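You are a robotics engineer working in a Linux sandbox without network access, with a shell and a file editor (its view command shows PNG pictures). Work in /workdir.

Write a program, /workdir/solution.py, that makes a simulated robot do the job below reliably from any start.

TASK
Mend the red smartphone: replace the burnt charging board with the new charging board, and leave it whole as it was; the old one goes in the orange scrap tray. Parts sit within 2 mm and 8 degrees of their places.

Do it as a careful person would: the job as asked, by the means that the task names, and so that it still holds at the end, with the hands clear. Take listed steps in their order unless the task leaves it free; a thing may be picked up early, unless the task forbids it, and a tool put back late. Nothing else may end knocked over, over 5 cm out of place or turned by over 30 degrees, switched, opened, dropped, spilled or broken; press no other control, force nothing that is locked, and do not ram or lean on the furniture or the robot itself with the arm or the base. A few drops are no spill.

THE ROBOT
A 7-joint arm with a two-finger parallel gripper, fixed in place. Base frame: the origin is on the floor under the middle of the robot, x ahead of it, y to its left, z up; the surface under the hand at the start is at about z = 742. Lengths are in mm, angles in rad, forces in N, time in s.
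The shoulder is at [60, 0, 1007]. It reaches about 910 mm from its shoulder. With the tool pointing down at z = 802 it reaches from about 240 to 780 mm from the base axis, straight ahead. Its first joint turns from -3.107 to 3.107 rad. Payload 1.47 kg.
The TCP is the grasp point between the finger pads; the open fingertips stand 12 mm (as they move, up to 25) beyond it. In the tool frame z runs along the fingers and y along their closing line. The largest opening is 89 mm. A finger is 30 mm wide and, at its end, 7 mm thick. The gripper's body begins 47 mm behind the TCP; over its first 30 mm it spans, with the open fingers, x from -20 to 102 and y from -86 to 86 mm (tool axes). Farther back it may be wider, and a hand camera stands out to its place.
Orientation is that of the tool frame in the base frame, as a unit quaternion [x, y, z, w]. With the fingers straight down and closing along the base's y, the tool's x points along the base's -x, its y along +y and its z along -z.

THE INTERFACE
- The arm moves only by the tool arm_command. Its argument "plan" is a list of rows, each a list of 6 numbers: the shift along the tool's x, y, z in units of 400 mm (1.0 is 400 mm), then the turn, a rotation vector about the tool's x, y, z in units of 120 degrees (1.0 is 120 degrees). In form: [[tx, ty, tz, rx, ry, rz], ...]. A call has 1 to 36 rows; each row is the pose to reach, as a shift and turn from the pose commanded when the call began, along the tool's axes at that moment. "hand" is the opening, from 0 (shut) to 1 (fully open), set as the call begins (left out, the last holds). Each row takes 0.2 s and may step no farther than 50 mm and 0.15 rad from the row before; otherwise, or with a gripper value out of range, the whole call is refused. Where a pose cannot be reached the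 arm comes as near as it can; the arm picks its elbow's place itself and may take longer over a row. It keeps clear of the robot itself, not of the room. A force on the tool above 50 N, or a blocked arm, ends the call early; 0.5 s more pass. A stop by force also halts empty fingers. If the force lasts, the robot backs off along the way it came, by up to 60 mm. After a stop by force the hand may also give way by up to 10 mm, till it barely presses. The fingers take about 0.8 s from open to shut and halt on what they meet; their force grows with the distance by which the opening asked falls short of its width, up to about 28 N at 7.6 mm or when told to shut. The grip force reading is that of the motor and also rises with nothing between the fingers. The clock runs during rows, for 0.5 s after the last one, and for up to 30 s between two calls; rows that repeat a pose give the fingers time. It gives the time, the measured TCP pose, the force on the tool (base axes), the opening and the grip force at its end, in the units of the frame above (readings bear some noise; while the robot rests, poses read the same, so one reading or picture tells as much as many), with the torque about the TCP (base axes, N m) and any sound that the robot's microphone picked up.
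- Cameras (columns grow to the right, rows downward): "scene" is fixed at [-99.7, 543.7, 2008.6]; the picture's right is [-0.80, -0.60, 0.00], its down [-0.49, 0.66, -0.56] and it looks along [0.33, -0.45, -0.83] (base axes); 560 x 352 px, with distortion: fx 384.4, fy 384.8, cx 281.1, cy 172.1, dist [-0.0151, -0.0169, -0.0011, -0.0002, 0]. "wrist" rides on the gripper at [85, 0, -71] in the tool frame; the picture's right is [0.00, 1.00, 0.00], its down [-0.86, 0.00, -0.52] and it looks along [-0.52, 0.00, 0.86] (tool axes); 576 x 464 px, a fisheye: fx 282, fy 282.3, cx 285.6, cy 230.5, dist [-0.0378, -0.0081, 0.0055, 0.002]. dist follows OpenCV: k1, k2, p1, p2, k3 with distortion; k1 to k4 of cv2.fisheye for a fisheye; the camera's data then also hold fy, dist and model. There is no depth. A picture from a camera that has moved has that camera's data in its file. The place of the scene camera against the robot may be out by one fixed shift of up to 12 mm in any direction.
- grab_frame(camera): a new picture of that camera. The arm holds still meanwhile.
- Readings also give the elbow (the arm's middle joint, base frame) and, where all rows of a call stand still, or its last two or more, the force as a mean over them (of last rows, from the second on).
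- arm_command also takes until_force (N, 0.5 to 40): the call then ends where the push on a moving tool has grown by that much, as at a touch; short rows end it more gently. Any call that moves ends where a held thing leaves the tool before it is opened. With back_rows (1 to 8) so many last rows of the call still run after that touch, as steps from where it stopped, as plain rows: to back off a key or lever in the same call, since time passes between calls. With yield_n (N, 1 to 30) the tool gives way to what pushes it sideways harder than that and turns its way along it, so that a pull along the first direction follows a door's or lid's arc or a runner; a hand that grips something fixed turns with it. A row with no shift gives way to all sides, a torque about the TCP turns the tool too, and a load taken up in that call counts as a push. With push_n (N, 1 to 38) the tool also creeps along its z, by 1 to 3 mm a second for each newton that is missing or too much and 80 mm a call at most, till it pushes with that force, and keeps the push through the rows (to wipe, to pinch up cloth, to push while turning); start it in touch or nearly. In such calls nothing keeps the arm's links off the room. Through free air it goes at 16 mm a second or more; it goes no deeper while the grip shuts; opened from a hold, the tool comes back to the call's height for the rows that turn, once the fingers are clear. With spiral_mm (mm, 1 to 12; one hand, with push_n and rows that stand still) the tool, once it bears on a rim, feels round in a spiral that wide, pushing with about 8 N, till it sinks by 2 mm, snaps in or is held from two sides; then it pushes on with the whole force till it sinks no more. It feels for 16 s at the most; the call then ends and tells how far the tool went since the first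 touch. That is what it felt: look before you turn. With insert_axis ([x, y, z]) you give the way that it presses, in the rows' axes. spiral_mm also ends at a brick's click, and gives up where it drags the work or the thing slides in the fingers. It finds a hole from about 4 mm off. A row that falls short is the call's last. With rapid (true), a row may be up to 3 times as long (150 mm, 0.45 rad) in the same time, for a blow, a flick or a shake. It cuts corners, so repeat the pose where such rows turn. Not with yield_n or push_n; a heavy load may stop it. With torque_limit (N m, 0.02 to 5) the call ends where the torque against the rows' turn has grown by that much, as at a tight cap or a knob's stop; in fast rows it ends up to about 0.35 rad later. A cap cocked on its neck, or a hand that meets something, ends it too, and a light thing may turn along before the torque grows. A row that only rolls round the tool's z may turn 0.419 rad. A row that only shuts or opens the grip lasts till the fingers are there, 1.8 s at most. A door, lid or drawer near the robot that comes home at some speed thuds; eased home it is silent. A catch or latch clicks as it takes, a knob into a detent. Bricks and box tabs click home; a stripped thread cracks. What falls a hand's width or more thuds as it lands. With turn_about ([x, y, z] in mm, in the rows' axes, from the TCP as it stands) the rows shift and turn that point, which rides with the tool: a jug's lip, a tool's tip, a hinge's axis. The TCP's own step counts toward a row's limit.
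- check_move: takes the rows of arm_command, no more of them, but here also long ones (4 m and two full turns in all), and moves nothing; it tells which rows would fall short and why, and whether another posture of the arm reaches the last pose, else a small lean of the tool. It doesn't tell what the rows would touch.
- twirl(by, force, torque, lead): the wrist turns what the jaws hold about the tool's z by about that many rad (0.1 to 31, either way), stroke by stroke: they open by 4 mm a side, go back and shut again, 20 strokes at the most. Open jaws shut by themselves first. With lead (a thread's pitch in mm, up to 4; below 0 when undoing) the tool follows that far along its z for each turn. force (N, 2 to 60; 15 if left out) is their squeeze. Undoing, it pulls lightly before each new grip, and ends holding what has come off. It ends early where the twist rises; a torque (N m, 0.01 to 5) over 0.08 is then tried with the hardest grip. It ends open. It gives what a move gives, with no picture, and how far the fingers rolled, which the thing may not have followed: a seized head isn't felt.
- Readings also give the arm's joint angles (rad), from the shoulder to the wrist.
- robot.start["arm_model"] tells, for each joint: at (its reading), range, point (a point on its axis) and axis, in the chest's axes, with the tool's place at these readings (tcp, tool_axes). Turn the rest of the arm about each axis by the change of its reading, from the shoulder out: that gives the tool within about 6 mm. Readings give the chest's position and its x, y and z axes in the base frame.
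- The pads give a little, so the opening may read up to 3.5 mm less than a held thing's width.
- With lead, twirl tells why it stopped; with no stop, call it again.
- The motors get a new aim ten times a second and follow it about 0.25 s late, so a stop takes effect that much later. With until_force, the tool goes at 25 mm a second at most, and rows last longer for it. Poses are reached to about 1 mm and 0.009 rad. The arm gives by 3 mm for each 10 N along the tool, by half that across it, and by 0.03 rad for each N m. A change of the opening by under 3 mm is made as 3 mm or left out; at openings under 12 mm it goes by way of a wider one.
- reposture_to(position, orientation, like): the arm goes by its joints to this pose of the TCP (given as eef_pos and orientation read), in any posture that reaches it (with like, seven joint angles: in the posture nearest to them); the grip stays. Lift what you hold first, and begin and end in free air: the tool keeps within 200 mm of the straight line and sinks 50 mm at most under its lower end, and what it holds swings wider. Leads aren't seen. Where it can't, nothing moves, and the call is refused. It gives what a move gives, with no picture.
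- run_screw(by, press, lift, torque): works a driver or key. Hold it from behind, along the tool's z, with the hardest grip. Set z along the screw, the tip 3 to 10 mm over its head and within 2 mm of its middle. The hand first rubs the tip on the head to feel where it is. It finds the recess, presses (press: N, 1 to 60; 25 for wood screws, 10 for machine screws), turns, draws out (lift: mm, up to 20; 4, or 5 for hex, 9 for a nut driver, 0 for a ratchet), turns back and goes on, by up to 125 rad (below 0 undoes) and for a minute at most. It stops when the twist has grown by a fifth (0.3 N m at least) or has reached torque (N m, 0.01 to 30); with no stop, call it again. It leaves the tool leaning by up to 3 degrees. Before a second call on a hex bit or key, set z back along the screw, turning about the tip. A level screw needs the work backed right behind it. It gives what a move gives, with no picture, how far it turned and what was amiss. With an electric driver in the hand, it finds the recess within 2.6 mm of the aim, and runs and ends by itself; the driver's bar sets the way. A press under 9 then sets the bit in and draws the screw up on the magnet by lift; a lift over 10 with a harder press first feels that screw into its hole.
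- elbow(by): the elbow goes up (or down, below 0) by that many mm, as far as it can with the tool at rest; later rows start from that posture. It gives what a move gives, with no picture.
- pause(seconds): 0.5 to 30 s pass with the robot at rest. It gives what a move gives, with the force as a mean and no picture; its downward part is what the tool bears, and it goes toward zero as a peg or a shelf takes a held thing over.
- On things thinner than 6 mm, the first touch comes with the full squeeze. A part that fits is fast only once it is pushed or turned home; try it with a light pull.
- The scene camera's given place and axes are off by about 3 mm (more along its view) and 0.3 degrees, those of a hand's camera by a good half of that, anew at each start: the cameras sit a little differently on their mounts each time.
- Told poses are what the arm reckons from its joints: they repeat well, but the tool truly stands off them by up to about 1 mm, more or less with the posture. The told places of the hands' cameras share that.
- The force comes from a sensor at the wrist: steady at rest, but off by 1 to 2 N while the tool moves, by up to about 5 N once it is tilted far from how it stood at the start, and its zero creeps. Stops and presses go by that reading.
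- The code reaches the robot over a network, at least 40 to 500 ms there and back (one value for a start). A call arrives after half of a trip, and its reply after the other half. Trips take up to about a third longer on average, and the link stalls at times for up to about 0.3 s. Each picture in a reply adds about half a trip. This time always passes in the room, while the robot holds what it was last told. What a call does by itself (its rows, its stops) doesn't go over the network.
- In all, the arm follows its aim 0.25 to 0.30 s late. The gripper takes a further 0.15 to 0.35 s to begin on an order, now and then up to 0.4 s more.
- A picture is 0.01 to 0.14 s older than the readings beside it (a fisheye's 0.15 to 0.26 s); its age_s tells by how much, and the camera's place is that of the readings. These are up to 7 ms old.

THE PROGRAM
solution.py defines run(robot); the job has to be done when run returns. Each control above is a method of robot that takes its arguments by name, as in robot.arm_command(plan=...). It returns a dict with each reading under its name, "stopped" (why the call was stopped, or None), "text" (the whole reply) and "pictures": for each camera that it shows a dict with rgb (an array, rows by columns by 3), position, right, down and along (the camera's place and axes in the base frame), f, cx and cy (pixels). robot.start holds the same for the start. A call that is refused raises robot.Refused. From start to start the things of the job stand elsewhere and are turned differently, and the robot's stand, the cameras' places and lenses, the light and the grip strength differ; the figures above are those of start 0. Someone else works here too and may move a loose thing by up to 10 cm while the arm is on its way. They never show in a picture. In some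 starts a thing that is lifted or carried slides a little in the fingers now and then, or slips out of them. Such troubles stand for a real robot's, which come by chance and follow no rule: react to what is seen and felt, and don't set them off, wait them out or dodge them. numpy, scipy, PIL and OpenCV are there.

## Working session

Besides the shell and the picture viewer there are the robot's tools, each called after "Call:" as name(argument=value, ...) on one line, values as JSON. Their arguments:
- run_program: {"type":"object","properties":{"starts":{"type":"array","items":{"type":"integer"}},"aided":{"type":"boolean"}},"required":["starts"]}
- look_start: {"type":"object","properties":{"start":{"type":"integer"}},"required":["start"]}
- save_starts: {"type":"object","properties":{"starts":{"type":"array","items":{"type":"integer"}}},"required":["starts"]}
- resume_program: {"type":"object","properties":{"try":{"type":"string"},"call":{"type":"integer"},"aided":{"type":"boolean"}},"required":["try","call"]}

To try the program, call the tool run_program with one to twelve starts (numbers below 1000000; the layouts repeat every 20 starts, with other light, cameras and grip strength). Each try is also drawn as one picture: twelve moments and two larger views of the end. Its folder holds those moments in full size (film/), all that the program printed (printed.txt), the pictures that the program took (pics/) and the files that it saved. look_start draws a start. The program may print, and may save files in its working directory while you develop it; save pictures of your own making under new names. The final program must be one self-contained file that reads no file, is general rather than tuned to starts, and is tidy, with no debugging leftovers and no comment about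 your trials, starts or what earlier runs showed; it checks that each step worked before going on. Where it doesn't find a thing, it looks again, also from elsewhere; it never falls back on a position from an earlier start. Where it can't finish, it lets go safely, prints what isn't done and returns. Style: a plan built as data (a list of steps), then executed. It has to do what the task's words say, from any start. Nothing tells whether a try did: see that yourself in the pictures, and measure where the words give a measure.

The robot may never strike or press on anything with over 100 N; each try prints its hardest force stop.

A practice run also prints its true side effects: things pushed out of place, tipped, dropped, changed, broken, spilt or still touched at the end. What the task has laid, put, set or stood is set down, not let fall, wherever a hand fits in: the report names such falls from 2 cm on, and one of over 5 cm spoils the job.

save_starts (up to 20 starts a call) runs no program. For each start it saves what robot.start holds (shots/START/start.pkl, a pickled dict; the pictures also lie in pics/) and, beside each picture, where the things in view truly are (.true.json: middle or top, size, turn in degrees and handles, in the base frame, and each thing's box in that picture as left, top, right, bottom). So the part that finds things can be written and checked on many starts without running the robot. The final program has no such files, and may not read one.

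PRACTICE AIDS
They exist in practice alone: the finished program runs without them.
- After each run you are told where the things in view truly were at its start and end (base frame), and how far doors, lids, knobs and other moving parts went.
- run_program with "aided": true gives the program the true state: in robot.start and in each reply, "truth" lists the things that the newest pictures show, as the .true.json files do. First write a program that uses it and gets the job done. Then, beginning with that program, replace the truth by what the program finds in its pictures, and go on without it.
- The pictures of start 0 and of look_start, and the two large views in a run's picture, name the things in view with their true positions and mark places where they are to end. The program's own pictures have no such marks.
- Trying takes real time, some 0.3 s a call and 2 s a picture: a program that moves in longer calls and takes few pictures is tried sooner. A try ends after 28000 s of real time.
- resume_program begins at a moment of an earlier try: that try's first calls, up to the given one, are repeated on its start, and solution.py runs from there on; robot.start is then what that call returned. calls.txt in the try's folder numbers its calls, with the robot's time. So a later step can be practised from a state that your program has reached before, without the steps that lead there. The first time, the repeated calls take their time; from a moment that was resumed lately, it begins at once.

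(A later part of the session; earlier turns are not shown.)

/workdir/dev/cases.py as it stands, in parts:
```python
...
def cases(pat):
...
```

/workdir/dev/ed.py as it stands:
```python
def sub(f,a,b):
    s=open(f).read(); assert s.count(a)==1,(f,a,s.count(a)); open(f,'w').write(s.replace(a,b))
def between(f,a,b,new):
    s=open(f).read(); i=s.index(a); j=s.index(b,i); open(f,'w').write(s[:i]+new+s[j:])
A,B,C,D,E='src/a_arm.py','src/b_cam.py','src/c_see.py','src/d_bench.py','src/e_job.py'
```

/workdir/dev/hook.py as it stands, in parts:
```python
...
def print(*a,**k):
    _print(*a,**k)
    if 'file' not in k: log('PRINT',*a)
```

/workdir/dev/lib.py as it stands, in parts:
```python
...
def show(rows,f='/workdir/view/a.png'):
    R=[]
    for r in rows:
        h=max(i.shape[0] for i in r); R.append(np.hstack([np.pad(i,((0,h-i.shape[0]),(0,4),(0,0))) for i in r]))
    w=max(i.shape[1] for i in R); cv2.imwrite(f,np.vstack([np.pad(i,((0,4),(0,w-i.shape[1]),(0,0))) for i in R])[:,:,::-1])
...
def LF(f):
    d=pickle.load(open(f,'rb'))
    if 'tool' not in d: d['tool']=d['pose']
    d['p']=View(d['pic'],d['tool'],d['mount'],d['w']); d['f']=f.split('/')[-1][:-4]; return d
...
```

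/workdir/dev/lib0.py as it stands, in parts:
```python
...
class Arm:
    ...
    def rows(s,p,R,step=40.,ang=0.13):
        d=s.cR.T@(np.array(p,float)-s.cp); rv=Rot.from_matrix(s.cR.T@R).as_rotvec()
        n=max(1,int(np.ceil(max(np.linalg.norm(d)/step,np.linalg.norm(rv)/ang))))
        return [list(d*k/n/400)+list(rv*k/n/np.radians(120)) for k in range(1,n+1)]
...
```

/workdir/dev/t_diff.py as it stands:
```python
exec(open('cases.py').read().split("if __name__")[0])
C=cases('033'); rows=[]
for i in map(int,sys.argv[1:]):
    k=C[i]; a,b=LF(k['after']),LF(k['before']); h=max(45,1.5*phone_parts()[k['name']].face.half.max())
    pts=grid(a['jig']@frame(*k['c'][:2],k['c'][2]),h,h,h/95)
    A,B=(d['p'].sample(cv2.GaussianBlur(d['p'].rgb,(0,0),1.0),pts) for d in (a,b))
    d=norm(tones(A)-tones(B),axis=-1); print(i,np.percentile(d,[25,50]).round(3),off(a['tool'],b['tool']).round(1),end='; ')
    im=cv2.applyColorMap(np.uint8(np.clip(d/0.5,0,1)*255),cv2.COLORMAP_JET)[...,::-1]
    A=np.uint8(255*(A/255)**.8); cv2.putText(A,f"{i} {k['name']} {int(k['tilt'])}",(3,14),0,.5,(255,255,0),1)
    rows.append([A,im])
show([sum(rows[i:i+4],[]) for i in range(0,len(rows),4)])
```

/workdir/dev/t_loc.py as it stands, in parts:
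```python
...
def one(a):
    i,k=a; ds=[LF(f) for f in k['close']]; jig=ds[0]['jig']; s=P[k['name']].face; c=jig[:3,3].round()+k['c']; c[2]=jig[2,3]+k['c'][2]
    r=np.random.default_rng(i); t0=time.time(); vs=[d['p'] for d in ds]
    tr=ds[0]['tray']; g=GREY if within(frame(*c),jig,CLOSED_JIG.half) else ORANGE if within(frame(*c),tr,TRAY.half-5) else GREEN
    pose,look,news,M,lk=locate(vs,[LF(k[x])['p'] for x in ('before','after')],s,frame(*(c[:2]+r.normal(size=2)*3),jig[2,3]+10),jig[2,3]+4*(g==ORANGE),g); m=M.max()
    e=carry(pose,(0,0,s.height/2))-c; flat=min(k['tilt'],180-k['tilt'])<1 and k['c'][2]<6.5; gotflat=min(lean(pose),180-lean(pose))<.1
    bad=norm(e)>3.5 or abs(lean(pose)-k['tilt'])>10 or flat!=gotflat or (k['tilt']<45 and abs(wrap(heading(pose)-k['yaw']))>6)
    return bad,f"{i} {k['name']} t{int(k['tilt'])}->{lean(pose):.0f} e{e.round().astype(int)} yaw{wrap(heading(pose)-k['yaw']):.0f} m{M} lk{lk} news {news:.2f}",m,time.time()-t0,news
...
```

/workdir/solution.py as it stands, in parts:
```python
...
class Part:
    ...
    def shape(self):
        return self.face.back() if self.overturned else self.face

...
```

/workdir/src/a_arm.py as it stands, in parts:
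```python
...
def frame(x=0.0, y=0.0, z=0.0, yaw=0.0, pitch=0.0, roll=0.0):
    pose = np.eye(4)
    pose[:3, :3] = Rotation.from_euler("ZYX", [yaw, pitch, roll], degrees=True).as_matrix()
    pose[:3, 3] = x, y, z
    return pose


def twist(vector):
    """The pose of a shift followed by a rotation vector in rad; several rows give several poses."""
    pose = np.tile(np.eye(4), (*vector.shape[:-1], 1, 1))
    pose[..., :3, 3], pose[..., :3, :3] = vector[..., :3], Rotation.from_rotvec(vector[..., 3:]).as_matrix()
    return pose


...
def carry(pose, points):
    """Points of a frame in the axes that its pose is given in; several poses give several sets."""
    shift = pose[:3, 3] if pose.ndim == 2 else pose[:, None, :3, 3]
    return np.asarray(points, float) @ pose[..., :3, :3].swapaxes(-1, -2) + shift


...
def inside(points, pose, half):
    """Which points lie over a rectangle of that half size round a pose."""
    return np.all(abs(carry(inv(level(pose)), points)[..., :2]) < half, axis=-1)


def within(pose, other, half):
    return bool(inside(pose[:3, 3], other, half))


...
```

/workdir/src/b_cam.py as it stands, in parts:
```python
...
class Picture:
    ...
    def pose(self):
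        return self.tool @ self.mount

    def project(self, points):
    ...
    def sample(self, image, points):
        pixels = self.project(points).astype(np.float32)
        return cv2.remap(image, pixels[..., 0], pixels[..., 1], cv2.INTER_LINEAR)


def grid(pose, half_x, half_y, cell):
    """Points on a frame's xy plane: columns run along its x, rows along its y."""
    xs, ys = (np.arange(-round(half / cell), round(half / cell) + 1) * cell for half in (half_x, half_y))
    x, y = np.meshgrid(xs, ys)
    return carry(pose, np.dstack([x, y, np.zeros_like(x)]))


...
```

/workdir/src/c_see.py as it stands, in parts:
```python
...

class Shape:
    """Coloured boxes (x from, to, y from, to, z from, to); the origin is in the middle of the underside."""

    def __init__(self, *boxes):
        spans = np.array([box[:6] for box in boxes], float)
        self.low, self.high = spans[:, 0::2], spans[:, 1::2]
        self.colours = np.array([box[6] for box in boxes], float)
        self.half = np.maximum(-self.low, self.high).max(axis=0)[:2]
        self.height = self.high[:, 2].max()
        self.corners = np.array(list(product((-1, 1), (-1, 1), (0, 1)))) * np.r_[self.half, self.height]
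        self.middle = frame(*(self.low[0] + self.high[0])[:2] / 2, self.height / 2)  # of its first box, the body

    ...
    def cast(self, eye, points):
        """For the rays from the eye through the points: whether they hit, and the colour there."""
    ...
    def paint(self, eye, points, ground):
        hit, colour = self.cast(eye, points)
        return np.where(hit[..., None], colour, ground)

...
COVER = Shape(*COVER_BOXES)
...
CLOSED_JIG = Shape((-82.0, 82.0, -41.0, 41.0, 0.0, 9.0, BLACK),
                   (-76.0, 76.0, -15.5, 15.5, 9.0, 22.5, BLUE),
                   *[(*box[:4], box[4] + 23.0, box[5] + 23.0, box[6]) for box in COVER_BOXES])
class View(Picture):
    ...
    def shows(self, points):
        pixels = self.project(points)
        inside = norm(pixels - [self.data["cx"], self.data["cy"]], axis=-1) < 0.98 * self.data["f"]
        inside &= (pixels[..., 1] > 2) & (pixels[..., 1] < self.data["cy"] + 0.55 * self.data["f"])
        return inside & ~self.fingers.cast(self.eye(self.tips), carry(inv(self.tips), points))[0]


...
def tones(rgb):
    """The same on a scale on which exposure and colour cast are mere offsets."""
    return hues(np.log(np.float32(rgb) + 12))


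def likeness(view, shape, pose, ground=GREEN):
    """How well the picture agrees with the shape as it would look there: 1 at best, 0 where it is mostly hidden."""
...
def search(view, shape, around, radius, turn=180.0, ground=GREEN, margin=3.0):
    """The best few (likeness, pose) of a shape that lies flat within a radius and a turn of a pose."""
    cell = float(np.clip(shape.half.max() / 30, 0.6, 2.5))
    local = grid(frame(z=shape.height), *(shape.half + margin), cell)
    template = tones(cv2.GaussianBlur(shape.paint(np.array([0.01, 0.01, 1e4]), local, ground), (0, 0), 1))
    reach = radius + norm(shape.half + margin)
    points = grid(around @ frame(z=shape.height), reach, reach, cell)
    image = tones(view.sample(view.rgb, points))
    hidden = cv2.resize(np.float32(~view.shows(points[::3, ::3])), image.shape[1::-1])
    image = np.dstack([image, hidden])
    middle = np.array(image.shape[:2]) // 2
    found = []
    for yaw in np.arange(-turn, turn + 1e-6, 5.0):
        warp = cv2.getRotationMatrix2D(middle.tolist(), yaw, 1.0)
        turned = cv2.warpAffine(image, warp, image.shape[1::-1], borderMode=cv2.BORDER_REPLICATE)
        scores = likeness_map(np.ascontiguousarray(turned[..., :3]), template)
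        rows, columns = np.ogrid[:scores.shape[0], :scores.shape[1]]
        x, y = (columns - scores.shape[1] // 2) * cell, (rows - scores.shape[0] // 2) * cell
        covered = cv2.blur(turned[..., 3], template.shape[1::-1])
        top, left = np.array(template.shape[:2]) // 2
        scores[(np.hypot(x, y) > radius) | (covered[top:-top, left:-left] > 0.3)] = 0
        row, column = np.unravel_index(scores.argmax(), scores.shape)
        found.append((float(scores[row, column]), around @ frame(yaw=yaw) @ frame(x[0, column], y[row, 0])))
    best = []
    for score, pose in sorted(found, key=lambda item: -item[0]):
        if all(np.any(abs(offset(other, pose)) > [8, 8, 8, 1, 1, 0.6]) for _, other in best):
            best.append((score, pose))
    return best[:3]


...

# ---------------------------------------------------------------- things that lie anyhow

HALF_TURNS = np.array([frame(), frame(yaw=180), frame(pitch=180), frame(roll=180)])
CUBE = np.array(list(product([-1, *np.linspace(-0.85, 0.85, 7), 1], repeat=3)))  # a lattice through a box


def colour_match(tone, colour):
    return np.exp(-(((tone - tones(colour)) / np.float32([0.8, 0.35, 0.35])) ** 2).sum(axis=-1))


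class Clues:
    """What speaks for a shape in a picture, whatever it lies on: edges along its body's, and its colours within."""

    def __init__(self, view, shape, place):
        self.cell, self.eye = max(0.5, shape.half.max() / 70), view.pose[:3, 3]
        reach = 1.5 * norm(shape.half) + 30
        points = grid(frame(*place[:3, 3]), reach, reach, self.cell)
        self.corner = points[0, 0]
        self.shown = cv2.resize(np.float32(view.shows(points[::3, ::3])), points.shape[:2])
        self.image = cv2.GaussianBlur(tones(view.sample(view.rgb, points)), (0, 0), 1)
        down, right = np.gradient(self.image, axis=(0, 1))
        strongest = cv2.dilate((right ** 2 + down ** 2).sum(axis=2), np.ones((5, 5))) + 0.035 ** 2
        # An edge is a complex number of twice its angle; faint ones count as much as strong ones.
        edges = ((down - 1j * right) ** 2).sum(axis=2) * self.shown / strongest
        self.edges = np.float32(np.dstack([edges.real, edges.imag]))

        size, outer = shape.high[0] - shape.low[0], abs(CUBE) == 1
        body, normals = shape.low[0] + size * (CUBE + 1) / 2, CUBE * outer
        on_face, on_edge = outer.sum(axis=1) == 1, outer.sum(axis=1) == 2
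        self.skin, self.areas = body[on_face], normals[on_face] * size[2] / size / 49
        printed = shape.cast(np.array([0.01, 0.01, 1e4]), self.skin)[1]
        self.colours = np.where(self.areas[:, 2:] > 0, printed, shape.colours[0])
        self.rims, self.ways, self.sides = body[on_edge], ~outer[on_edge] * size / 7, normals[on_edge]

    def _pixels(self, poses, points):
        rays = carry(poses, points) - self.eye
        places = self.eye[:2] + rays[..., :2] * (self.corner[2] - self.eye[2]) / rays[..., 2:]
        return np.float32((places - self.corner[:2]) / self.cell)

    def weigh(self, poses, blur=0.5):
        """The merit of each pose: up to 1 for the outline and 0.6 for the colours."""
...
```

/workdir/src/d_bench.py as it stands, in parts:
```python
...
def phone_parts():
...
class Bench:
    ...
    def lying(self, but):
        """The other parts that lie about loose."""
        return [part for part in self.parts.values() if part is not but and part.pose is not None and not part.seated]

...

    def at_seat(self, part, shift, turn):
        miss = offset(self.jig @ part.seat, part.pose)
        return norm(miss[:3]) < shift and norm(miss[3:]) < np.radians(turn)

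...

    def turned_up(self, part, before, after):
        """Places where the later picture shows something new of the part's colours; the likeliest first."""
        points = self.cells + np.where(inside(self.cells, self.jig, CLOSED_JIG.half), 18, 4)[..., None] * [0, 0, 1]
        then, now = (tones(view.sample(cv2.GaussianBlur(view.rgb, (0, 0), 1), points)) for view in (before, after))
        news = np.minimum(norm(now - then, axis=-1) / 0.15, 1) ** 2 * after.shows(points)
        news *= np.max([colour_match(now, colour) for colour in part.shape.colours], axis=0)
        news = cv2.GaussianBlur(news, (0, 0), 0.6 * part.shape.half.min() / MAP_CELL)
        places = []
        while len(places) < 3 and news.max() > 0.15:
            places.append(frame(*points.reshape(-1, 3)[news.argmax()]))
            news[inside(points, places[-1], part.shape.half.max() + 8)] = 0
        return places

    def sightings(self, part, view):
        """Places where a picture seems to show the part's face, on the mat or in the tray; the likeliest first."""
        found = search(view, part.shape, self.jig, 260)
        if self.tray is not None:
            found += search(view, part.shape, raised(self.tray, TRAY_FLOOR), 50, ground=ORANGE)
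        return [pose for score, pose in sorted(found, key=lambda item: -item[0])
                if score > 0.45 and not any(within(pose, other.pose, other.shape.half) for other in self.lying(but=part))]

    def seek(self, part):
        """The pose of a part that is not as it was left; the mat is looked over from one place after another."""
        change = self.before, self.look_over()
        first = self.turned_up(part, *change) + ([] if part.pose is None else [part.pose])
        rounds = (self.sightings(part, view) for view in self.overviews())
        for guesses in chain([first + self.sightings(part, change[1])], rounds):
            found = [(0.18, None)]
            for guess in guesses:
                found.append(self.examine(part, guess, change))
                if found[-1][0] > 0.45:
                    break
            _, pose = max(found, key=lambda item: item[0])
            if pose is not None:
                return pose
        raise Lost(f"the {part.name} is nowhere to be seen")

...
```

```bash
cd /workdir && python3 - <<'EOF'
exec(open('dev/ed.py').read())
s=open(C).read(); s=s[:s.index("# ---------------------------------------------------------------- things that lie anyhow")]
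s+='''# ---------------------------------------------------------------- things that lie anyhow

HALF_TURNS = np.array([frame(), frame(yaw=180), frame(pitch=180), frame(roll=180)])
CUBE = np.array(list(product([-1, *np.linspace(-0.85, 0.85, 7), 1], repeat=3)))  # a lattice through a box


class Clues:
    """What speaks for a shape in a picture, whatever it lies on: edges along its body's, and its colours within."""

    def __init__(self, view, shape, place, reach):
        self.cell, self.eye = max(0.5, reach / 250), view.pose[:3, 3]
        self.points = grid(frame(*place[:3, 3]), reach, reach, self.cell)
        self.shown = cv2.resize(np.float32(view.shows(self.points[::3, ::3])), self.points.shape[:2])
        self.image = cv2.GaussianBlur(tones(view.sample(view.rgb, self.points)), (0, 0), 1)
        down, right = np.gradient(self.image, axis=(0, 1))
        strongest = cv2.dilate((right ** 2 + down ** 2).sum(axis=2), np.ones((5, 5))) + 0.035 ** 2
        # An edge is a complex number of twice its angle; faint ones count almost as much as strong ones.
        edges = ((down - 1j * right) ** 2).sum(axis=2) * self.shown / strongest
        self.edges = np.float32(np.dstack([edges.real, edges.imag]))

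        size, outer = shape.high[0] - shape.low[0], abs(CUBE) == 1
        body, normals = shape.low[0] + size * (CUBE + 1) / 2, CUBE * outer
        on_face, on_edge = outer.sum(axis=1) == 1, outer.sum(axis=1) == 2
        self.areas = normals[on_face] * size[2] / size / 49
        printed = shape.cast(FAR_ABOVE, body[on_face])[1]
        self.tones = tones(np.where(self.areas[:, 2:] > 0, printed, shape.colours[0]))
        self.skin, self.rims = (carry(inv(shape.middle), body[which]) for which in (on_face, on_edge))
        self.ways, self.sides = ~outer[on_edge] * size / 7, normals[on_edge]

    def _pixels(self, poses, points):
        rays, corner = carry(poses, points) - self.eye, self.points[0, 0] - self.eye
        return np.float32((rays[..., :2] * (corner[2] / rays[..., 2:]) - corner[:2]) / self.cell)

    def weigh(self, poses, blur):
        """The merit of each pose of the shape's middle: up to 1 for the outline and 0.6 for the colours."""
        sight = (inv(poses) @ np.r_[self.eye, 1])[:, :3]
        sight /= norm(sight, axis=1, keepdims=True)
        pixels = self._pixels(poses, self.rims)
        ways = (self._pixels(poses, self.rims + self.ways) - pixels) @ np.complex64([1, 1j]) + 1e-6
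        in_outline = abs(sight @ self.sides.T) < abs(sight) @ abs(self.sides.T) - 1e-9
        edges = cv2.GaussianBlur(self.edges, (0, 0), blur / self.cell) * float(np.hypot(1, blur / self.cell))
        edges = cv2.remap(edges, pixels, None, cv2.INTER_LINEAR) @ np.complex64([1, 1j])
        outline = np.average(np.clip((edges * ways.conj() / ways).real, 0, 1), axis=1, weights=abs(ways) * in_outline)
        pixels = self._pixels(poses, self.skin)
        tone, shown = (cv2.remap(image, pixels, None, cv2.INTER_LINEAR) for image in (self.image, self.shown))
        match = np.exp((tone - self.tones) ** 2 @ np.float32([-1.5, -8, -8])) - 0.4
        return outline + (np.maximum(sight @ self.areas.T, 0) * shown * match).sum(axis=1)


def novelty(change, poses, blur):
    """How much more the clues from after a change speak for each pose than those from before."""
    before, after = (clues.weigh(poses, blur) for clues in change)
    return after - np.maximum(before, 0)


def breed(judge, poses, shape, free, rounds, size):
    """Keeps the best of many poses and varies them in the free directions, less and less; gives the best of all."""
    random = np.random.default_rng(0)
    half = np.r_[shape.half, shape.height / 2]
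    scale = free / np.r_[1, 1, 1, np.maximum(np.sqrt(half @ half - half ** 2), 8) / 1.3]
    for step in np.geomspace(3.5, 0.25, rounds) * np.sqrt(half.max() / 25):
        best = poses[np.argsort(-judge(poses, max(0.8 * step, 0.5)))[:int(size * max(0.07 * step, 0.025))]]
        poses = np.resize(best, (size, 4, 4)) @ twist(step * scale * random.normal(size=(size, 6))
                                                      * (random.random((size, 6)) < 0.6))
        poses[::6] = poses[::6] @ random.choice(HALF_TURNS, len(poses[::6]))
        poses = np.vstack([poses, best])
    return best[0]


def scatter(places, lie, tilt):
    """Poses at the places, turned at random and tilted by about that many rad from a way of lying."""
    random = np.random.default_rng(0)
    tilts = random.normal(size=places.shape) * [tilt, tilt, 0]
    return twist(np.c_[places, tilts]) @ twist(random.random((len(places), 1)) * [0, 0, 0, 0, 0, 2 * np.pi]) @ lie


def turned_up(pictures, shape, place, reach, height_at):
    """The poses at which the later of two pictures seems to show a shape anew; the likeliest first."""
    before, after = change = [Clues(view, shape, place, reach) for view in pictures]
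    weights = np.minimum(norm(after.image - before.image, axis=2) / 0.15, 1) ** 4 * after.shown + 1e-9
    points = np.random.default_rng(0).choice(after.points.reshape(-1, 3), 8000, p=weights.ravel() / weights.sum())
    rays = points - after.eye
    poses = scatter(points + rays * ((height_at(points) - points[:, 2]) / rays[:, 2])[:, None], frame(), 0.1)
    merits, found = novelty(change, poses, 0.6 * np.sqrt(shape.half.max())), []
    while len(found) < 6 and len(poses):
        near = norm(poses[:, :2, 3] - poses[merits.argmax(), :2, 3], axis=1) < shape.half.max() + 5
        seeds = poses[near][np.argsort(-merits[near])[:100]]
        found.append(breed(lambda *trial: novelty(change, *trial), seeds, shape, np.array([1, 1, 0, 1, 1, 1]), 8, 150))
        poses, merits = poses[~near], merits[~near]
    merits = novelty(change, np.array(found), 1.0)
    return [(merits[index],found[index]) for index in np.argsort(-merits) if merits[index] > 0.1]


def locate(views, pictures, shape, place, floor, ground):
    """Finds a shape near a place, be it flat on a floor, leaning, overturned or on edge.

    Gives its pose, its likeness in the close views, and its novelty in the pictures from before and after a change.
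    """
    random = np.random.default_rng(0)
    *close, before, after = [Clues(view, shape, place, 1.5 * norm(shape.half) + 30) for view in (*views, *pictures)]
    half, spread = np.r_[shape.half, shape.height / 2], 3 + 0.3 * shape.half.max()

    def judge(poses, blur):
        seen = np.mean([clues.weigh(poses, blur) for clues in close], axis=0)
        sunk = np.maximum(floor - 1 - poses[:, 2, 3] + abs(poses[:, 2, :3]) @ half, 0)
        astray = np.maximum(norm(poses[:, :2, 3] - place[:2, 3], axis=1) / (1.8 * spread) - 1, 0)
        return seen + 0.4 * np.clip(novelty((before, after), poses, blur), -0.5, 0.5) - 0.05 * sunk - 0.3 * astray

    found = []
    for lie, loose in ((frame(), 0), (frame(), 1), (frame(pitch=90), 1), (frame(roll=90), 1)):
        poses = scatter(random.normal(place[:3, 3], spread, (2000, 3)), lie, 0.25 * loose)
        poses[:, 2, 3] = floor + abs(poses[:, 2, :3]) @ half + 30 * loose * random.random(len(poses)) ** 3
        found.append(breed(judge, poses, shape, np.array([1, 1, loose, loose, loose, 1]), 16, 500))
    middle = found[np.argmax(judge(np.array(found), 0.5) + [0.05 + 2 / half.max(), 0, 0, 0])]  # things mostly lie flat
    poses = middle @ HALF_TURNS @ inv(shape.middle)
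    looks = [np.mean([likeness(view, shape, pose, ground) for view in views]) for pose in poses]
    return poses[np.argmax(looks)], max(looks), novelty((before, after), middle[None], 1.0)[0]
'''
s=s.replace("shape.paint(np.array([0.01, 0.01, 1e4]), local, ground)","shape.paint(FAR_ABOVE, local, ground)")
s=s.replace("\n\n\nclass Shape:","\nFAR_ABOVE = np.array([0.01, 0.01, 1e4])\n\n\nclass Shape:")
open(C,'w').write(s)
between(D,"    def turned_up(","    def sightings(","")
sub(D,"first = self.turned_up(part, *change) +","first = turned_up(change, part.shape, self.jig, 260, self.height_at)[:3] +")
sub(D,"    def at_seat(",'''    def height_at(self, points):
        """About how high the middle of a thing lies that has fallen there."""
        return self.mat + 4 + 10 * inside(points, self.jig, CLOSED_JIG.half) + 14 * inside(points, self.jig, COVER.half)

    def at_seat(''')
EOF
cd dev; cat > t_up.py <<'EOF'
exec(open('cases.py').read().split("if __name__")[0])
from multiprocessing import Pool
cv2.setNumThreads(1)
P=phone_parts()
class FB(Bench):
    def __init__(s): pass
def one(x):
    i,k=x; a,b=LF(k['after']),LF(k['before']); B=FB(); B.jig=a['jig']; p=P[k['name']]; t0=time.time()
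    pl=turned_up([b['p'],a['p']],p.shape,B.jig,260,B.height_at); c=B.jig[:3,3].round()+k['c']; e=np.array([norm((q[:3,3]-c)[:2]) for _,q in pl]); lim=4+.3*p.shape.half.max()
    ok=len(e) and e[0]<lim
    if not ok: print(i,k['name'],int(k['tilt']),e.round(),np.array([m for m,_ in pl]),flush=True)
    return ok,time.time()-t0,(pl[0][0] if ok else 1),(max([m for m,q in pl if norm((q[:3,3]-c)[:2])>2.5*lim] or [0]))
R=np.array(Pool(2).map(one,list(enumerate(cases(os.environ.get('RUNS','033'))))))
print(R[:,0].sum(),len(R),R[:,1].mean(),np.percentile(R[:,2],[0,10,50]),np.percentile(R[:,3],[50,90,100]))
EOF
OMP_NUM_THREADS=1 python3 t_up.py
```

```text
11 new board 180 [261. 298. 298. 267. 330.   0.] [0.88 0.73 0.67 0.58 0.52 0.43]
12 new board 0 [266.   0. 308. 298. 305. 336.] [0.85 0.77 0.75 0.72 0.68 0.65]
2 new board 180 [215. 205.   3. 223. 279. 306.] [0.37 0.35 0.3  0.26 0.21 0.16]
4 battery cover 6 [ 49.  55. 185. 224. 258.] [0.3  0.2  0.16 0.14 0.14]
16 battery cover 0 [56. 57. 44.] [0.33 0.28 0.18]
17 burnt board 4 [426. 500. 501. 481. 413. 392.] [0.24 0.17 0.14 0.13 0.13 0.13]
9 new board 180 [194. 262. 249. 233.  49.  38.] [0.8  0.76 0.74 0.72 0.71 0.55]
20 speaker 90 [ 50.  46.  97. 237. 242. 353.] [0.17 0.13 0.13 0.11 0.11 0.11]
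21 speaker 90 [134. 266.  36. 127. 378. 113.] [0.16 0.12 0.12 0.11 0.11 0.11]
52 bottom cover 0 [222.] [0.13]
43 new board 145 [ 98.  88.  76. 139.   5. 200.] [0.85 0.77 0.75 0.7  0.61 0.5 ]
44 new board 132 [ 94.  83. 148. 104.   9. 206.] [0.84 0.74 0.74 0.73 0.72 0.5 ]
45 new board 180 [144. 139.  97. 124. 138.   6.] [0.85 0.83 0.71 0.7  0.66 0.44]
70 bottom cover 180 [ 74.  55.  97.  92.  69. 142.] [1.26 0.73 0.53 0.3  0.15 0.13]
73 speaker 67 [ 20.  25.  56. 175. 239.] [0.16 0.15 0.14 0.12 0.11]
74 speaker 58 [ 21. 172.  40.  58.  27. 179.] [0.23 0.22 0.22 0.18 0.17 0.15]
63.0 79 1.9128069183494472 [0.42 0.79 1.07] [0.36 0.82 1.26]
```

```bash
cd /workdir && python3 - <<'EOF'
exec(open('dev/ed.py').read())
between(C,"    def weigh(","def novelty(",'''    def _match(self, pixels, expected):
        return np.exp((cv2.remap(self.image, pixels, None, cv2.INTER_LINEAR) - expected) ** 2 @ np.float32([-1.5, -8, -8]))

    def weigh(self, poses, blur):
        """The merit of each pose of the shape's middle: up to 1 for the outline and 0.6 for the colours."""
        sight = (inv(poses) @ np.r_[self.eye, 1])[:, :3]
        sight /= norm(sight, axis=1, keepdims=True)
        skin, rims, onward, outside = (self._pixels(poses, points) for points in (
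            self.skin, self.rims, self.rims + self.ways, self.rims + (2 + blur) * self.sides))
        ways = (onward - rims) @ np.complex64([1, 1j]) + 1e-6
        in_outline = abs(sight @ self.sides.T) < abs(sight) @ abs(self.sides.T) - 1e-9
        edges = cv2.GaussianBlur(self.edges, (0, 0), blur / self.cell) * float(np.hypot(1, blur / self.cell))
        edges = cv2.remap(edges, rims, None, cv2.INTER_LINEAR) @ np.complex64([1, 1j])
        outline = np.clip((edges * ways.conj() / ways).real, 0, 1) - 0.5 * self._match(outside, self.body_tone)
        facing = np.maximum(sight @ self.areas.T, 0) * cv2.remap(self.shown, skin, None, cv2.INTER_LINEAR)
        return (np.average(outline, axis=1, weights=abs(ways) * in_outline)
                + np.sum(facing * (self._match(skin, self.tones) - 0.4), axis=1))


''')
sub(C,"        self.skin, self.rims = (","        self.body_tone = tones(shape.colours[0])\n        self.skin, self.rims = (")
sub(C,'''    points = np.random.default_rng(0).choice(after.points.reshape(-1, 3), 8000, p=weights.ravel() / weights.sum())
''','''    random = np.random.default_rng(0)
    points = random.choice(after.points.reshape(-1, 3), 10000, p=weights.ravel() / weights.sum())
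''')
sub(C,'''[:, None], frame(), 0.1)''','''[:, None], random.choice(LIES, len(points), p=[0.7, 0.15, 0.15]), 0.1)''')
sub(C,"CUBE = np.array(","LIES = np.array([frame(), frame(pitch=90), frame(roll=90)])  # on a face, or on either kind of edge\nCUBE = np.array(")
sub(C,"((frame(), 0), (frame(), 1), (frame(pitch=90), 1), (frame(roll=90), 1))","zip([frame(), *LIES], (0, 1, 1, 1))")
s=open('dev/t_loc.py').read()
s=s.replace("pose,look,news,M,lk=locate","pose,lk,news=locate").replace("; m=M.max()","; m=np.mean([Clues(v,s,pose,90).weigh((pose@s.middle)[None],.5)[0] for v in vs]); M=round(m,2); lk=round(lk,2)")
open('dev/t_loc.py','w').write(s)
EOF
cd dev; OMP_NUM_THREADS=1 python3 t_up.py;  OMP_NUM_THREADS=1 python3 t_loc.py
```

```text
10 new board 180 [212. 206. 191. 171. 230. 217.] [0.77 0.73 0.72 0.71 0.57 0.46]
11 new board 180 [341. 302. 259. 266. 323. 240.] [0.76 0.73 0.71 0.7  0.69 0.46]
2 new board 180 [216. 275. 267. 198.   8. 355.] [0.53 0.52 0.41 0.39 0.21 0.21]
12 new board 0 [280. 270. 306.   2. 292. 355.] [0.78 0.67 0.66 0.52 0.49 0.43]
3 new board 90 [258. 316. 245. 296.  12. 269.] [0.54 0.52 0.43 0.41 0.37 0.25]
16 battery cover 0 [ 28.  71.  66.  79. 154.] [0.32 0.24 0.15 0.15 0.14]
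17 burnt board 4 [429. 410. 483. 421. 240. 172.] [0.18 0.16 0.16 0.15 0.13 0.12]
8 new board 158 [ 32.  19.  27. 217. 214.] [0.4  0.18 0.17 0.14 0.11]
9 new board 180 [248. 245. 261. 217. 192. 212.] [0.74 0.74 0.7  0.69 0.65 0.64]
32 bottom cover 32 [136.   5. 156.  79.  74.  17.] [0.88 0.77 0.74 0.66 0.58 0.47]
33 bottom cover 35 [131. 151.   3.  79.  60.  65.] [0.85 0.75 0.72 0.64 0.53 0.29]
51 new board 0 [26. 25. 68. 74. 40. 45.] [0.55 0.53 0.4  0.29 0.21 0.2 ]
42 new board 144 [ 57.  17.  10.  98. 109. 324.] [0.5  0.48 0.43 0.26 0.26 0.2 ]
52 bottom cover 0 [152.] [0.11]
43 new board 145 [140. 189. 197. 101. 106. 149.] [0.71 0.61 0.6  0.56 0.52 0.33]
44 new board 132 [191. 147. 173.   9. 103. 109.] [0.73 0.72 0.61 0.6  0.56 0.51]
45 new board 180 [124. 173. 138. 161.  85.  95.] [0.71 0.65 0.56 0.55 0.48 0.44]
70 bottom cover 180 [ 74.  54.  95. 202. 142. 399.] [1.19 0.56 0.32 0.29 0.26 0.11]
73 speaker 67 [ 27. 149. 140.  56.   4. 317.] [0.18 0.17 0.17 0.15 0.15 0.13]
74 speaker 58 [ 40. 170. 264.  58.  70. 179.] [0.23 0.23 0.2  0.2  0.16 0.13]
59.0 79 2.4295027105114126 [0.45 0.68 1.  ] [0.32 0.78 1.19]multiprocessing.pool.RemoteTraceback: 
"""
Traceback (most recent call last):
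  File "/workdir/dev/t_loc.py", line 8, in one
    i,k=a; ds=[LF(f) for f in k['close']]; jig=ds[0]['jig']; s=P[k['name']].face; c=jig[:3,3].round()+k['c']; c[2]=jig[2,3]+k['c'][2]
                                                               ^^^^^^^^^^^^^^^^^
AttributeError: 'Part' object has no attribute 'face'
"""

The above exception was the direct cause of the following exception:

Traceback (most recent call last):
  File "/workdir/dev/t_loc.py", line 15, in <module>
    R=Pool(2).map(one,C)
AttributeError: 'Part' object has no attribute 'face'
```

```bash
cd /workdir/dev; sed -i 's/\.face\b/.shape/g' t_loc.py cases.py t_diff.py; cat > t_upv.py <<'EOF'
exec(open('cases.py').read().split("if __name__")[0])
P=phone_parts(); C=cases(os.environ.get('RUNS','033')); rows=[]
class FB(Bench):
    def __init__(s): pass
for i in map(int,sys.argv[1:]):
    k=C[i]; a,b=LF(k['after']),LF(k['before']); B=FB(); B.jig=a['jig']; p=P[k['name']]
    pl=turned_up([b['p'],a['p']],p.shape,B.jig,260,B.height_at); r=[]
    for d in (b,a):
        im=np.ascontiguousarray(d['pic']['rgb']).copy()
        for j,(m,q) in enumerate(pl):
            px=d['p'].project(carry(q@inv(p.shape.middle),p.shape.corners)).astype(np.int32)
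            if d is a: cv2.polylines(im,[cv2.convexHull(px)],True,(255,255,0),1); cv2.putText(im,str(j),tuple(map(int,px[0])),0,.4,(255,0,255),1)
        r.append(im[:330,70:500])
    rows.append(r)
show([sum(rows[i:i+2],[]) for i in range(0,len(rows),2)])
EOF
python3 t_upv.py 2 11 43 32 70 8
```

```text
(no output)
```

View /workdir/view/a.png

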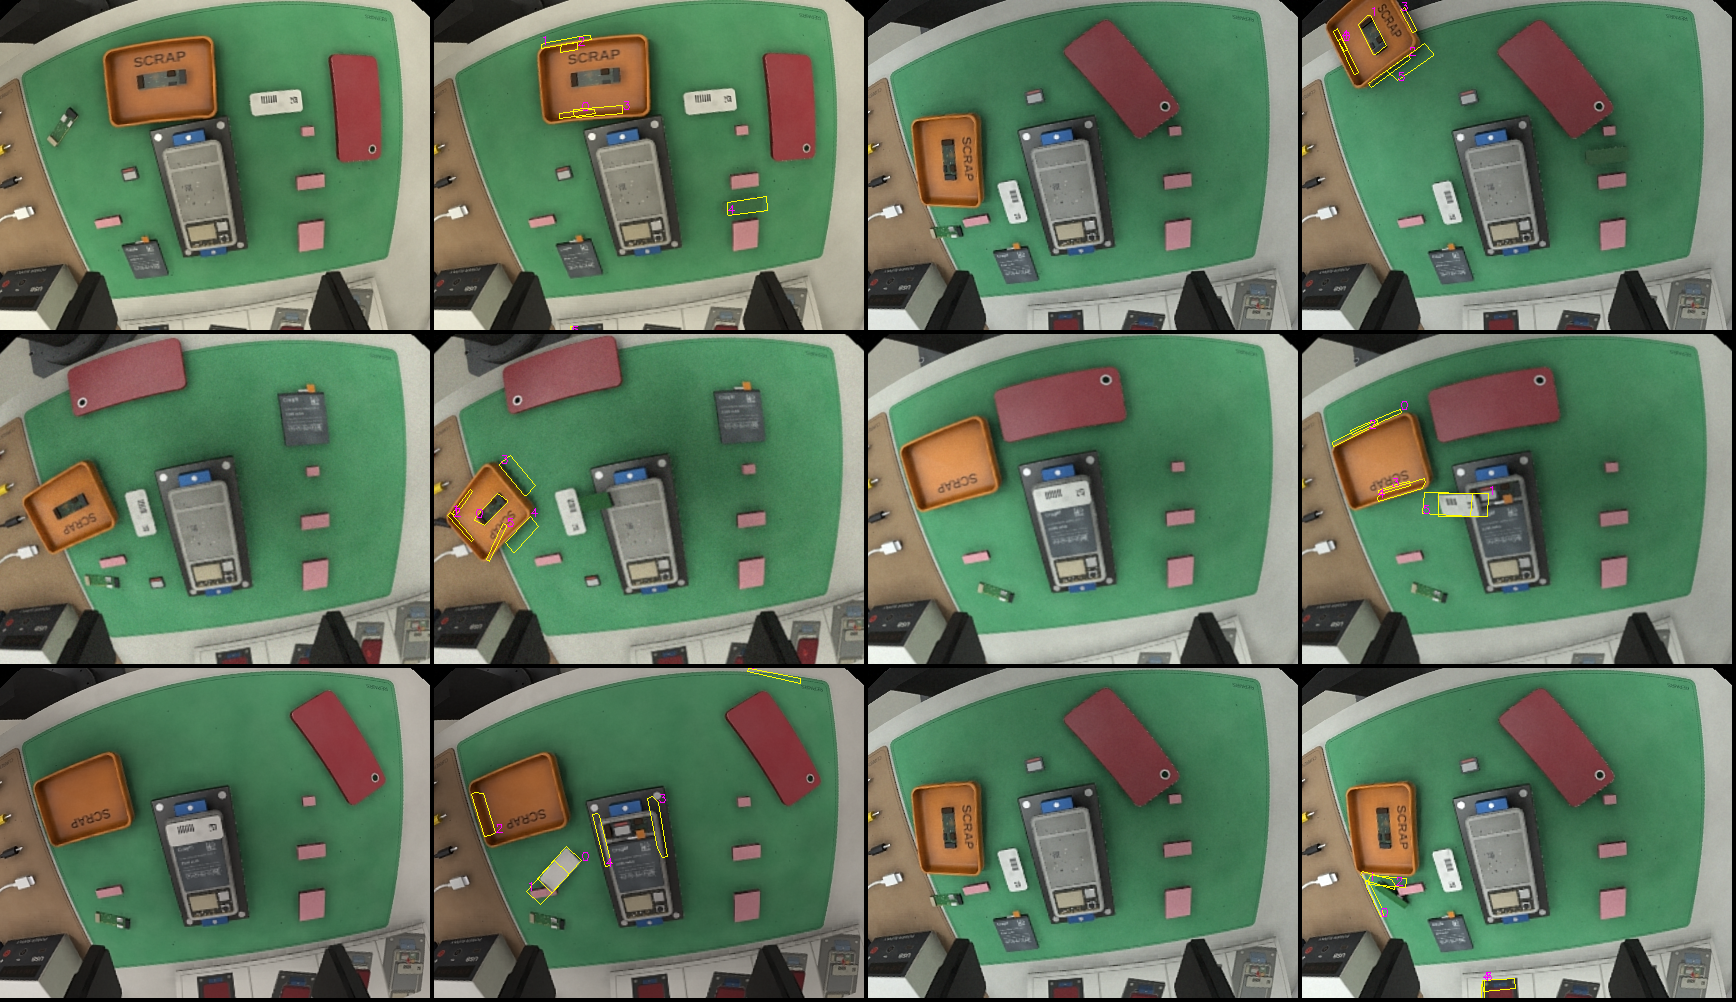

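```bash
cd /workdir && python3 - <<'EOF'
exec(open('dev/ed.py').read())
between(C,"        outline = np.clip((edges","def novelty(",'''        outline = np.clip((edges * ways.conj() / ways).real, 0, 1) - 0.4 * self._match(outside, self.body_tone)
        outline = np.average(outline, axis=1, weights=abs(ways) * in_outline)
        facing = np.maximum(sight @ self.areas.T, 0) * cv2.remap(self.shown, skin, None, cv2.INTER_LINEAR) + 1e-9
        colours = np.average(self._match(skin, self.tones), axis=1, weights=facing)
        return outline * np.minimum(1.6 * colours, 1) + (colours - 0.4) * facing.sum(axis=1)


''')
EOF
cd dev; OMP_NUM_THREADS=1 python3 t_up.py;  OMP_NUM_THREADS=1 python3 t_loc.py
```

```text
10 new board 180 [ 49.   3. 157. 147. 164. 205.] [0.63 0.63 0.53 0.53 0.4  0.33]
11 new board 180 [262. 296. 302. 242. 298. 241.] [0.58 0.52 0.51 0.49 0.4  0.3 ]
12 new board 0 [269.   1. 299. 304. 248. 324.] [0.65 0.61 0.52 0.52 0.51 0.4 ]
2 new board 180 [277. 226. 201. 257.   9. 178.] [0.54 0.54 0.52 0.41 0.21 0.2 ]
3 new board 90 [253. 267. 288.  19.  11. 216.] [0.57 0.49 0.41 0.35 0.33 0.33]
17 burnt board 4 [410. 444. 426. 427. 484. 285.] [0.23 0.21 0.2  0.17 0.16 0.1 ]
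9 new board 180 [198.  49. 213.  12. 223. 247.] [0.59 0.51 0.49 0.41 0.35 0.33]
51 new board 0 [25. 27. 61. 47. 41. 66.] [0.57 0.57 0.39 0.2  0.2  0.13]
42 new board 144 [ 17.  52.   9. 316. 111.  39.] [0.51 0.47 0.45 0.27 0.26 0.15]
52 bottom cover 0 [70. 75.] [0.11 0.1 ]
43 new board 145 [115.  98. 119.  58. 140. 155.] [0.67 0.62 0.57 0.51 0.41 0.34]
44 new board 132 [ 99.   9. 132.  98.  93. 146.] [0.62 0.6  0.59 0.55 0.54 0.31]
45 new board 180 [144.  81. 128. 134.  86. 124.] [0.63 0.6  0.59 0.57 0.51 0.42]
70 bottom cover 180 [ 74.  54. 168. 199. 143.] [1.21 0.58 0.3  0.29 0.18]
73 speaker 67 [ 26.  56. 104. 156. 206. 312.] [0.23 0.16 0.15 0.13 0.12 0.11]
74 speaker 58 [ 39. 172.  58.   4. 177.  96.] [0.22 0.2  0.19 0.18 0.14 0.14]
63.0 79 2.444544384751139 [0.4  0.57 1.  ] [0.3  0.65 1.21]
BAD 17 burnt board t4->0 e[-1  0  2] yaw-1 m1.17 lk0.87 news 0.06
 45 new board t180->180 e[0 1 0] yaw179 m0.5 lk0.2 news 0.18
 52 bottom cover t0->0 e[0 0 1] yaw0 m1.38 lk0.89 news 0.03
BAD 73 speaker t67->0 e[  2 -13 -15] yaw-162 m0.55 lk0.21 news 0.05
BAD 74 speaker t58->0 e[  3 -12 -15] yaw-69 m0.49 lk0.25 news -0.01
BAD 75 speaker t0->21 e[ 0  0 -2] yaw2 m0.65 lk0.48 news 0.53
BAD 76 speaker t41->0 e[ 0 -1 -4] yaw-4 m0.64 lk0.68 news 0.82
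59 bad 5 merit ok [0.5  0.66 1.1 ] time 8.6
```

```bash
cd /workdir && python3 - <<'EOF'
exec(open('dev/ed.py').read())
sub(C,'''        outline = np.clip((edges * ways.conj() / ways).real, 0, 1) - 0.4 * self._match(outside, self.body_tone)
''','''        outline = np.clip((edges * ways.conj() / ways).real, 0, 1)
        outline = 0.25 * outline + 0.75 * np.minimum(outline, outline[:, ::-1])  # an edge needs its opposite
        outline -= 0.4 * self._match(outside, self.body_tone)
''')
sub(C,"0.035 ** 2","0.025 ** 2")
EOF
cd dev; OMP_NUM_THREADS=1 python3 t_up.py;  OMP_NUM_THREADS=1 python3 t_loc.py
```

```text
11 new board 180 [307. 261. 301. 308. 167. 252.] [0.57 0.43 0.36 0.24 0.21 0.19]
12 new board 0 [311.   1. 269. 247. 327. 259.] [0.61 0.56 0.5  0.33 0.22 0.21]
2 new board 180 [219. 281. 225. 245.   4. 174.] [0.47 0.46 0.4  0.34 0.33 0.13]
3 new board 90 [251. 317. 304. 277.  12. 218.] [0.48 0.47 0.39 0.27 0.22 0.2 ]
17 burnt board 4 [369. 449. 426. 310. 460. 486.] [0.25 0.22 0.18 0.16 0.15 0.13]
8 new board 158 [ 33.  24. 216. 178.  36.] [0.29 0.2  0.19 0.16 0.11]
9 new board 180 [ 65. 198. 203.  11. 249. 254.] [0.57 0.46 0.45 0.44 0.38 0.23]
20 speaker 90 [ 99.  57.  71. 109. 110.  85.] [0.22 0.21 0.17 0.15 0.14 0.12]
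42 new board 144 [159.  57.  20.  32.  96.  24.] [0.5  0.47 0.34 0.31 0.29 0.27]
52 bottom cover 0 [225.  70.  60. 272.] [0.18 0.15 0.12 0.11]
43 new board 145 [118. 102. 140.  64.  16. 146.] [0.56 0.45 0.39 0.34 0.31 0.28]
44 new board 132 [ 59. 115.   9. 144.  96. 109.] [0.6  0.54 0.49 0.4  0.37 0.33]
45 new board 180 [ 84.  81. 149. 124. 125. 180.] [0.54 0.48 0.46 0.41 0.38 0.2 ]
70 bottom cover 180 [ 74.  56. 168. 174.] [1.16 0.46 0.34 0.28]
73 speaker 67 [ 26. 144. 154. 207.  87.  24.] [0.28 0.21 0.19 0.18 0.16 0.15]
74 speaker 58 [ 39.  95. 263.  81. 264. 235.] [0.25 0.22 0.19 0.19 0.17 0.14]
63.0 79 2.48612838757189 [0.28 0.58 1.  ] [0.32 0.61 1.16]
BAD 12 new board t0->2 e[1 0 3] yaw-0 m0.59 lk0.78 news 0.73
BAD 15 battery cover t0->4 e[-1  0  3] yaw0 m0.63 lk0.85 news 0.71
BAD 16 battery cover t0->4 e[-1  0  2] yaw-0 m0.7 lk0.88 news 0.82
BAD 17 burnt board t4->0 e[-1  0  2] yaw-1 m1.1 lk0.87 news 0.10
BAD 44 new board t132->155 e[-1 -4 -3] yaw173 m0.38 lk0.34 news 0.43
 45 new board t180->180 e[0 1 0] yaw180 m0.48 lk0.19 news 0.16
BAD 48 battery t0->3 e[0 1 3] yaw1 m1.27 lk0.8 news 1.27
BAD 50 new board t0->4 e[-1 -1  3] yaw-2 m0.67 lk0.81 news 0.63
 52 bottom cover t0->0 e[0 0 1] yaw0 m1.36 lk0.89 news 0.03
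BAD 73 speaker t67->87 e[-2 14 -9] yaw18 m0.7 lk0.07 news 0.05
BAD 74 speaker t58->0 e[  4 -11 -15] yaw-76 m0.33 lk0.22 news 0.01
BAD 75 speaker t0->28 e[-1  0  1] yaw-1 m0.53 lk0.43 news 0.59
59 bad 10 merit ok [0.48 0.74 1.02] time 8.5
```

```bash
cd /workdir && python3 - <<'EOF'
exec(open('dev/ed.py').read())
sub(C,'''        outline = np.clip((edges * ways.conj() / ways).real, 0, 1)
        outline = 0.25 * outline + 0.75 * np.minimum(outline, outline[:, ::-1])  # an edge needs its opposite
        outline -= 0.4 * self._match(outside, self.body_tone)
''','''        outline = np.clip((edges * ways.conj() / ways).real, 0, 1) - 0.4 * self._match(outside, self.body_tone)
''')
sub(C,"0.025 ** 2","0.03 ** 2")
sub(C,'''        colours = np.average(self._match(skin, self.tones), axis=1, weights=facing)
        return outline * np.minimum(1.6 * colours, 1) + (colours - 0.4) * facing.sum(axis=1)
''','''        colours, size = np.average(self._match(skin, self.tones), axis=1, weights=facing), facing.sum(axis=1)
        return outline * np.minimum(1.4 * colours, 1) * np.minimum(0.3 + 1.4 * size, 1) + (colours - 0.4) * size
''')
sub(C,'''    before, after = (clues.weigh(poses, blur) for clues in change)
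    return after - np.maximum(before, 0)
''','''    before, after = change
    return after.weigh(poses, blur) - np.maximum(before.weigh(poses, max(blur, 2.5)), 0)
''')
EOF
cd dev; OMP_NUM_THREADS=1 python3 t_up.py;  OMP_NUM_THREADS=1 python3 t_loc.py
```

```text
11 new board 180 [261. 242. 301. 299. 301. 301.] [0.61 0.54 0.51 0.46 0.34 0.2 ]
3 new board 90 [ 20.  13. 247. 265. 218.] [0.39 0.32 0.24 0.23 0.16]
17 burnt board 4 [] []
9 new board 180 [197. 192.  70. 101.  13. 248.] [0.6  0.55 0.52 0.51 0.41 0.3 ]
20 speaker 90 [ 86. 246. 250.] [0.13 0.11 0.11]
42 new board 144 [18. 23. 58. 53.] [0.47 0.27 0.27 0.15]
52 bottom cover 0 [] []
43 new board 145 [104. 111.  81.  58. 139. 134.] [0.62 0.58 0.49 0.42 0.36 0.3 ]
44 new board 132 [ 95. 117. 104.   9. 116. 146.] [0.62 0.6  0.58 0.58 0.48 0.37]
45 new board 180 [156. 128. 134.  77.  77. 126.] [0.63 0.6  0.58 0.54 0.52 0.37]
70 bottom cover 180 [ 74.  54. 172. 187.] [1.21 0.57 0.2  0.12]
73 speaker 67 [ 23.   4. 175.] [0.14 0.13 0.1 ]
74 speaker 58 [ 27.  21. 168. 182.  60.] [0.18 0.16 0.16 0.11 0.1 ]
66.0 79 2.538567696945577 [0.33 0.57 1.  ] [0.15 0.55 1.21]
BAD 17 burnt board t4->0 e[1 0 2] yaw-1 m1.15 lk0.83 news 0.08
BAD 44 new board t132->151 e[-2 -4  2] yaw171 m0.53 lk0.42 news 0.60
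 45 new board t180->180 e[0 1 0] yaw179 m0.52 lk0.2 news 0.15
 52 bottom cover t0->0 e[ 0 -1  1] yaw0 m1.39 lk0.89 news 0.02
BAD 73 speaker t67->0 e[  2 -13 -15] yaw-162 m0.53 lk0.2 news 0.02
BAD 74 speaker t58->0 e[  4 -13 -15] yaw-70 m0.51 lk0.25 news -0.07
BAD 75 speaker t0->23 e[ 0  0 -2] yaw1 m0.64 lk0.47 news 0.43
BAD 76 speaker t41->0 e[ 0 -1 -4] yaw-3 m0.65 lk0.68 news 0.82
59 bad 6 merit ok [0.49 0.63 1.11] time 8.2
```

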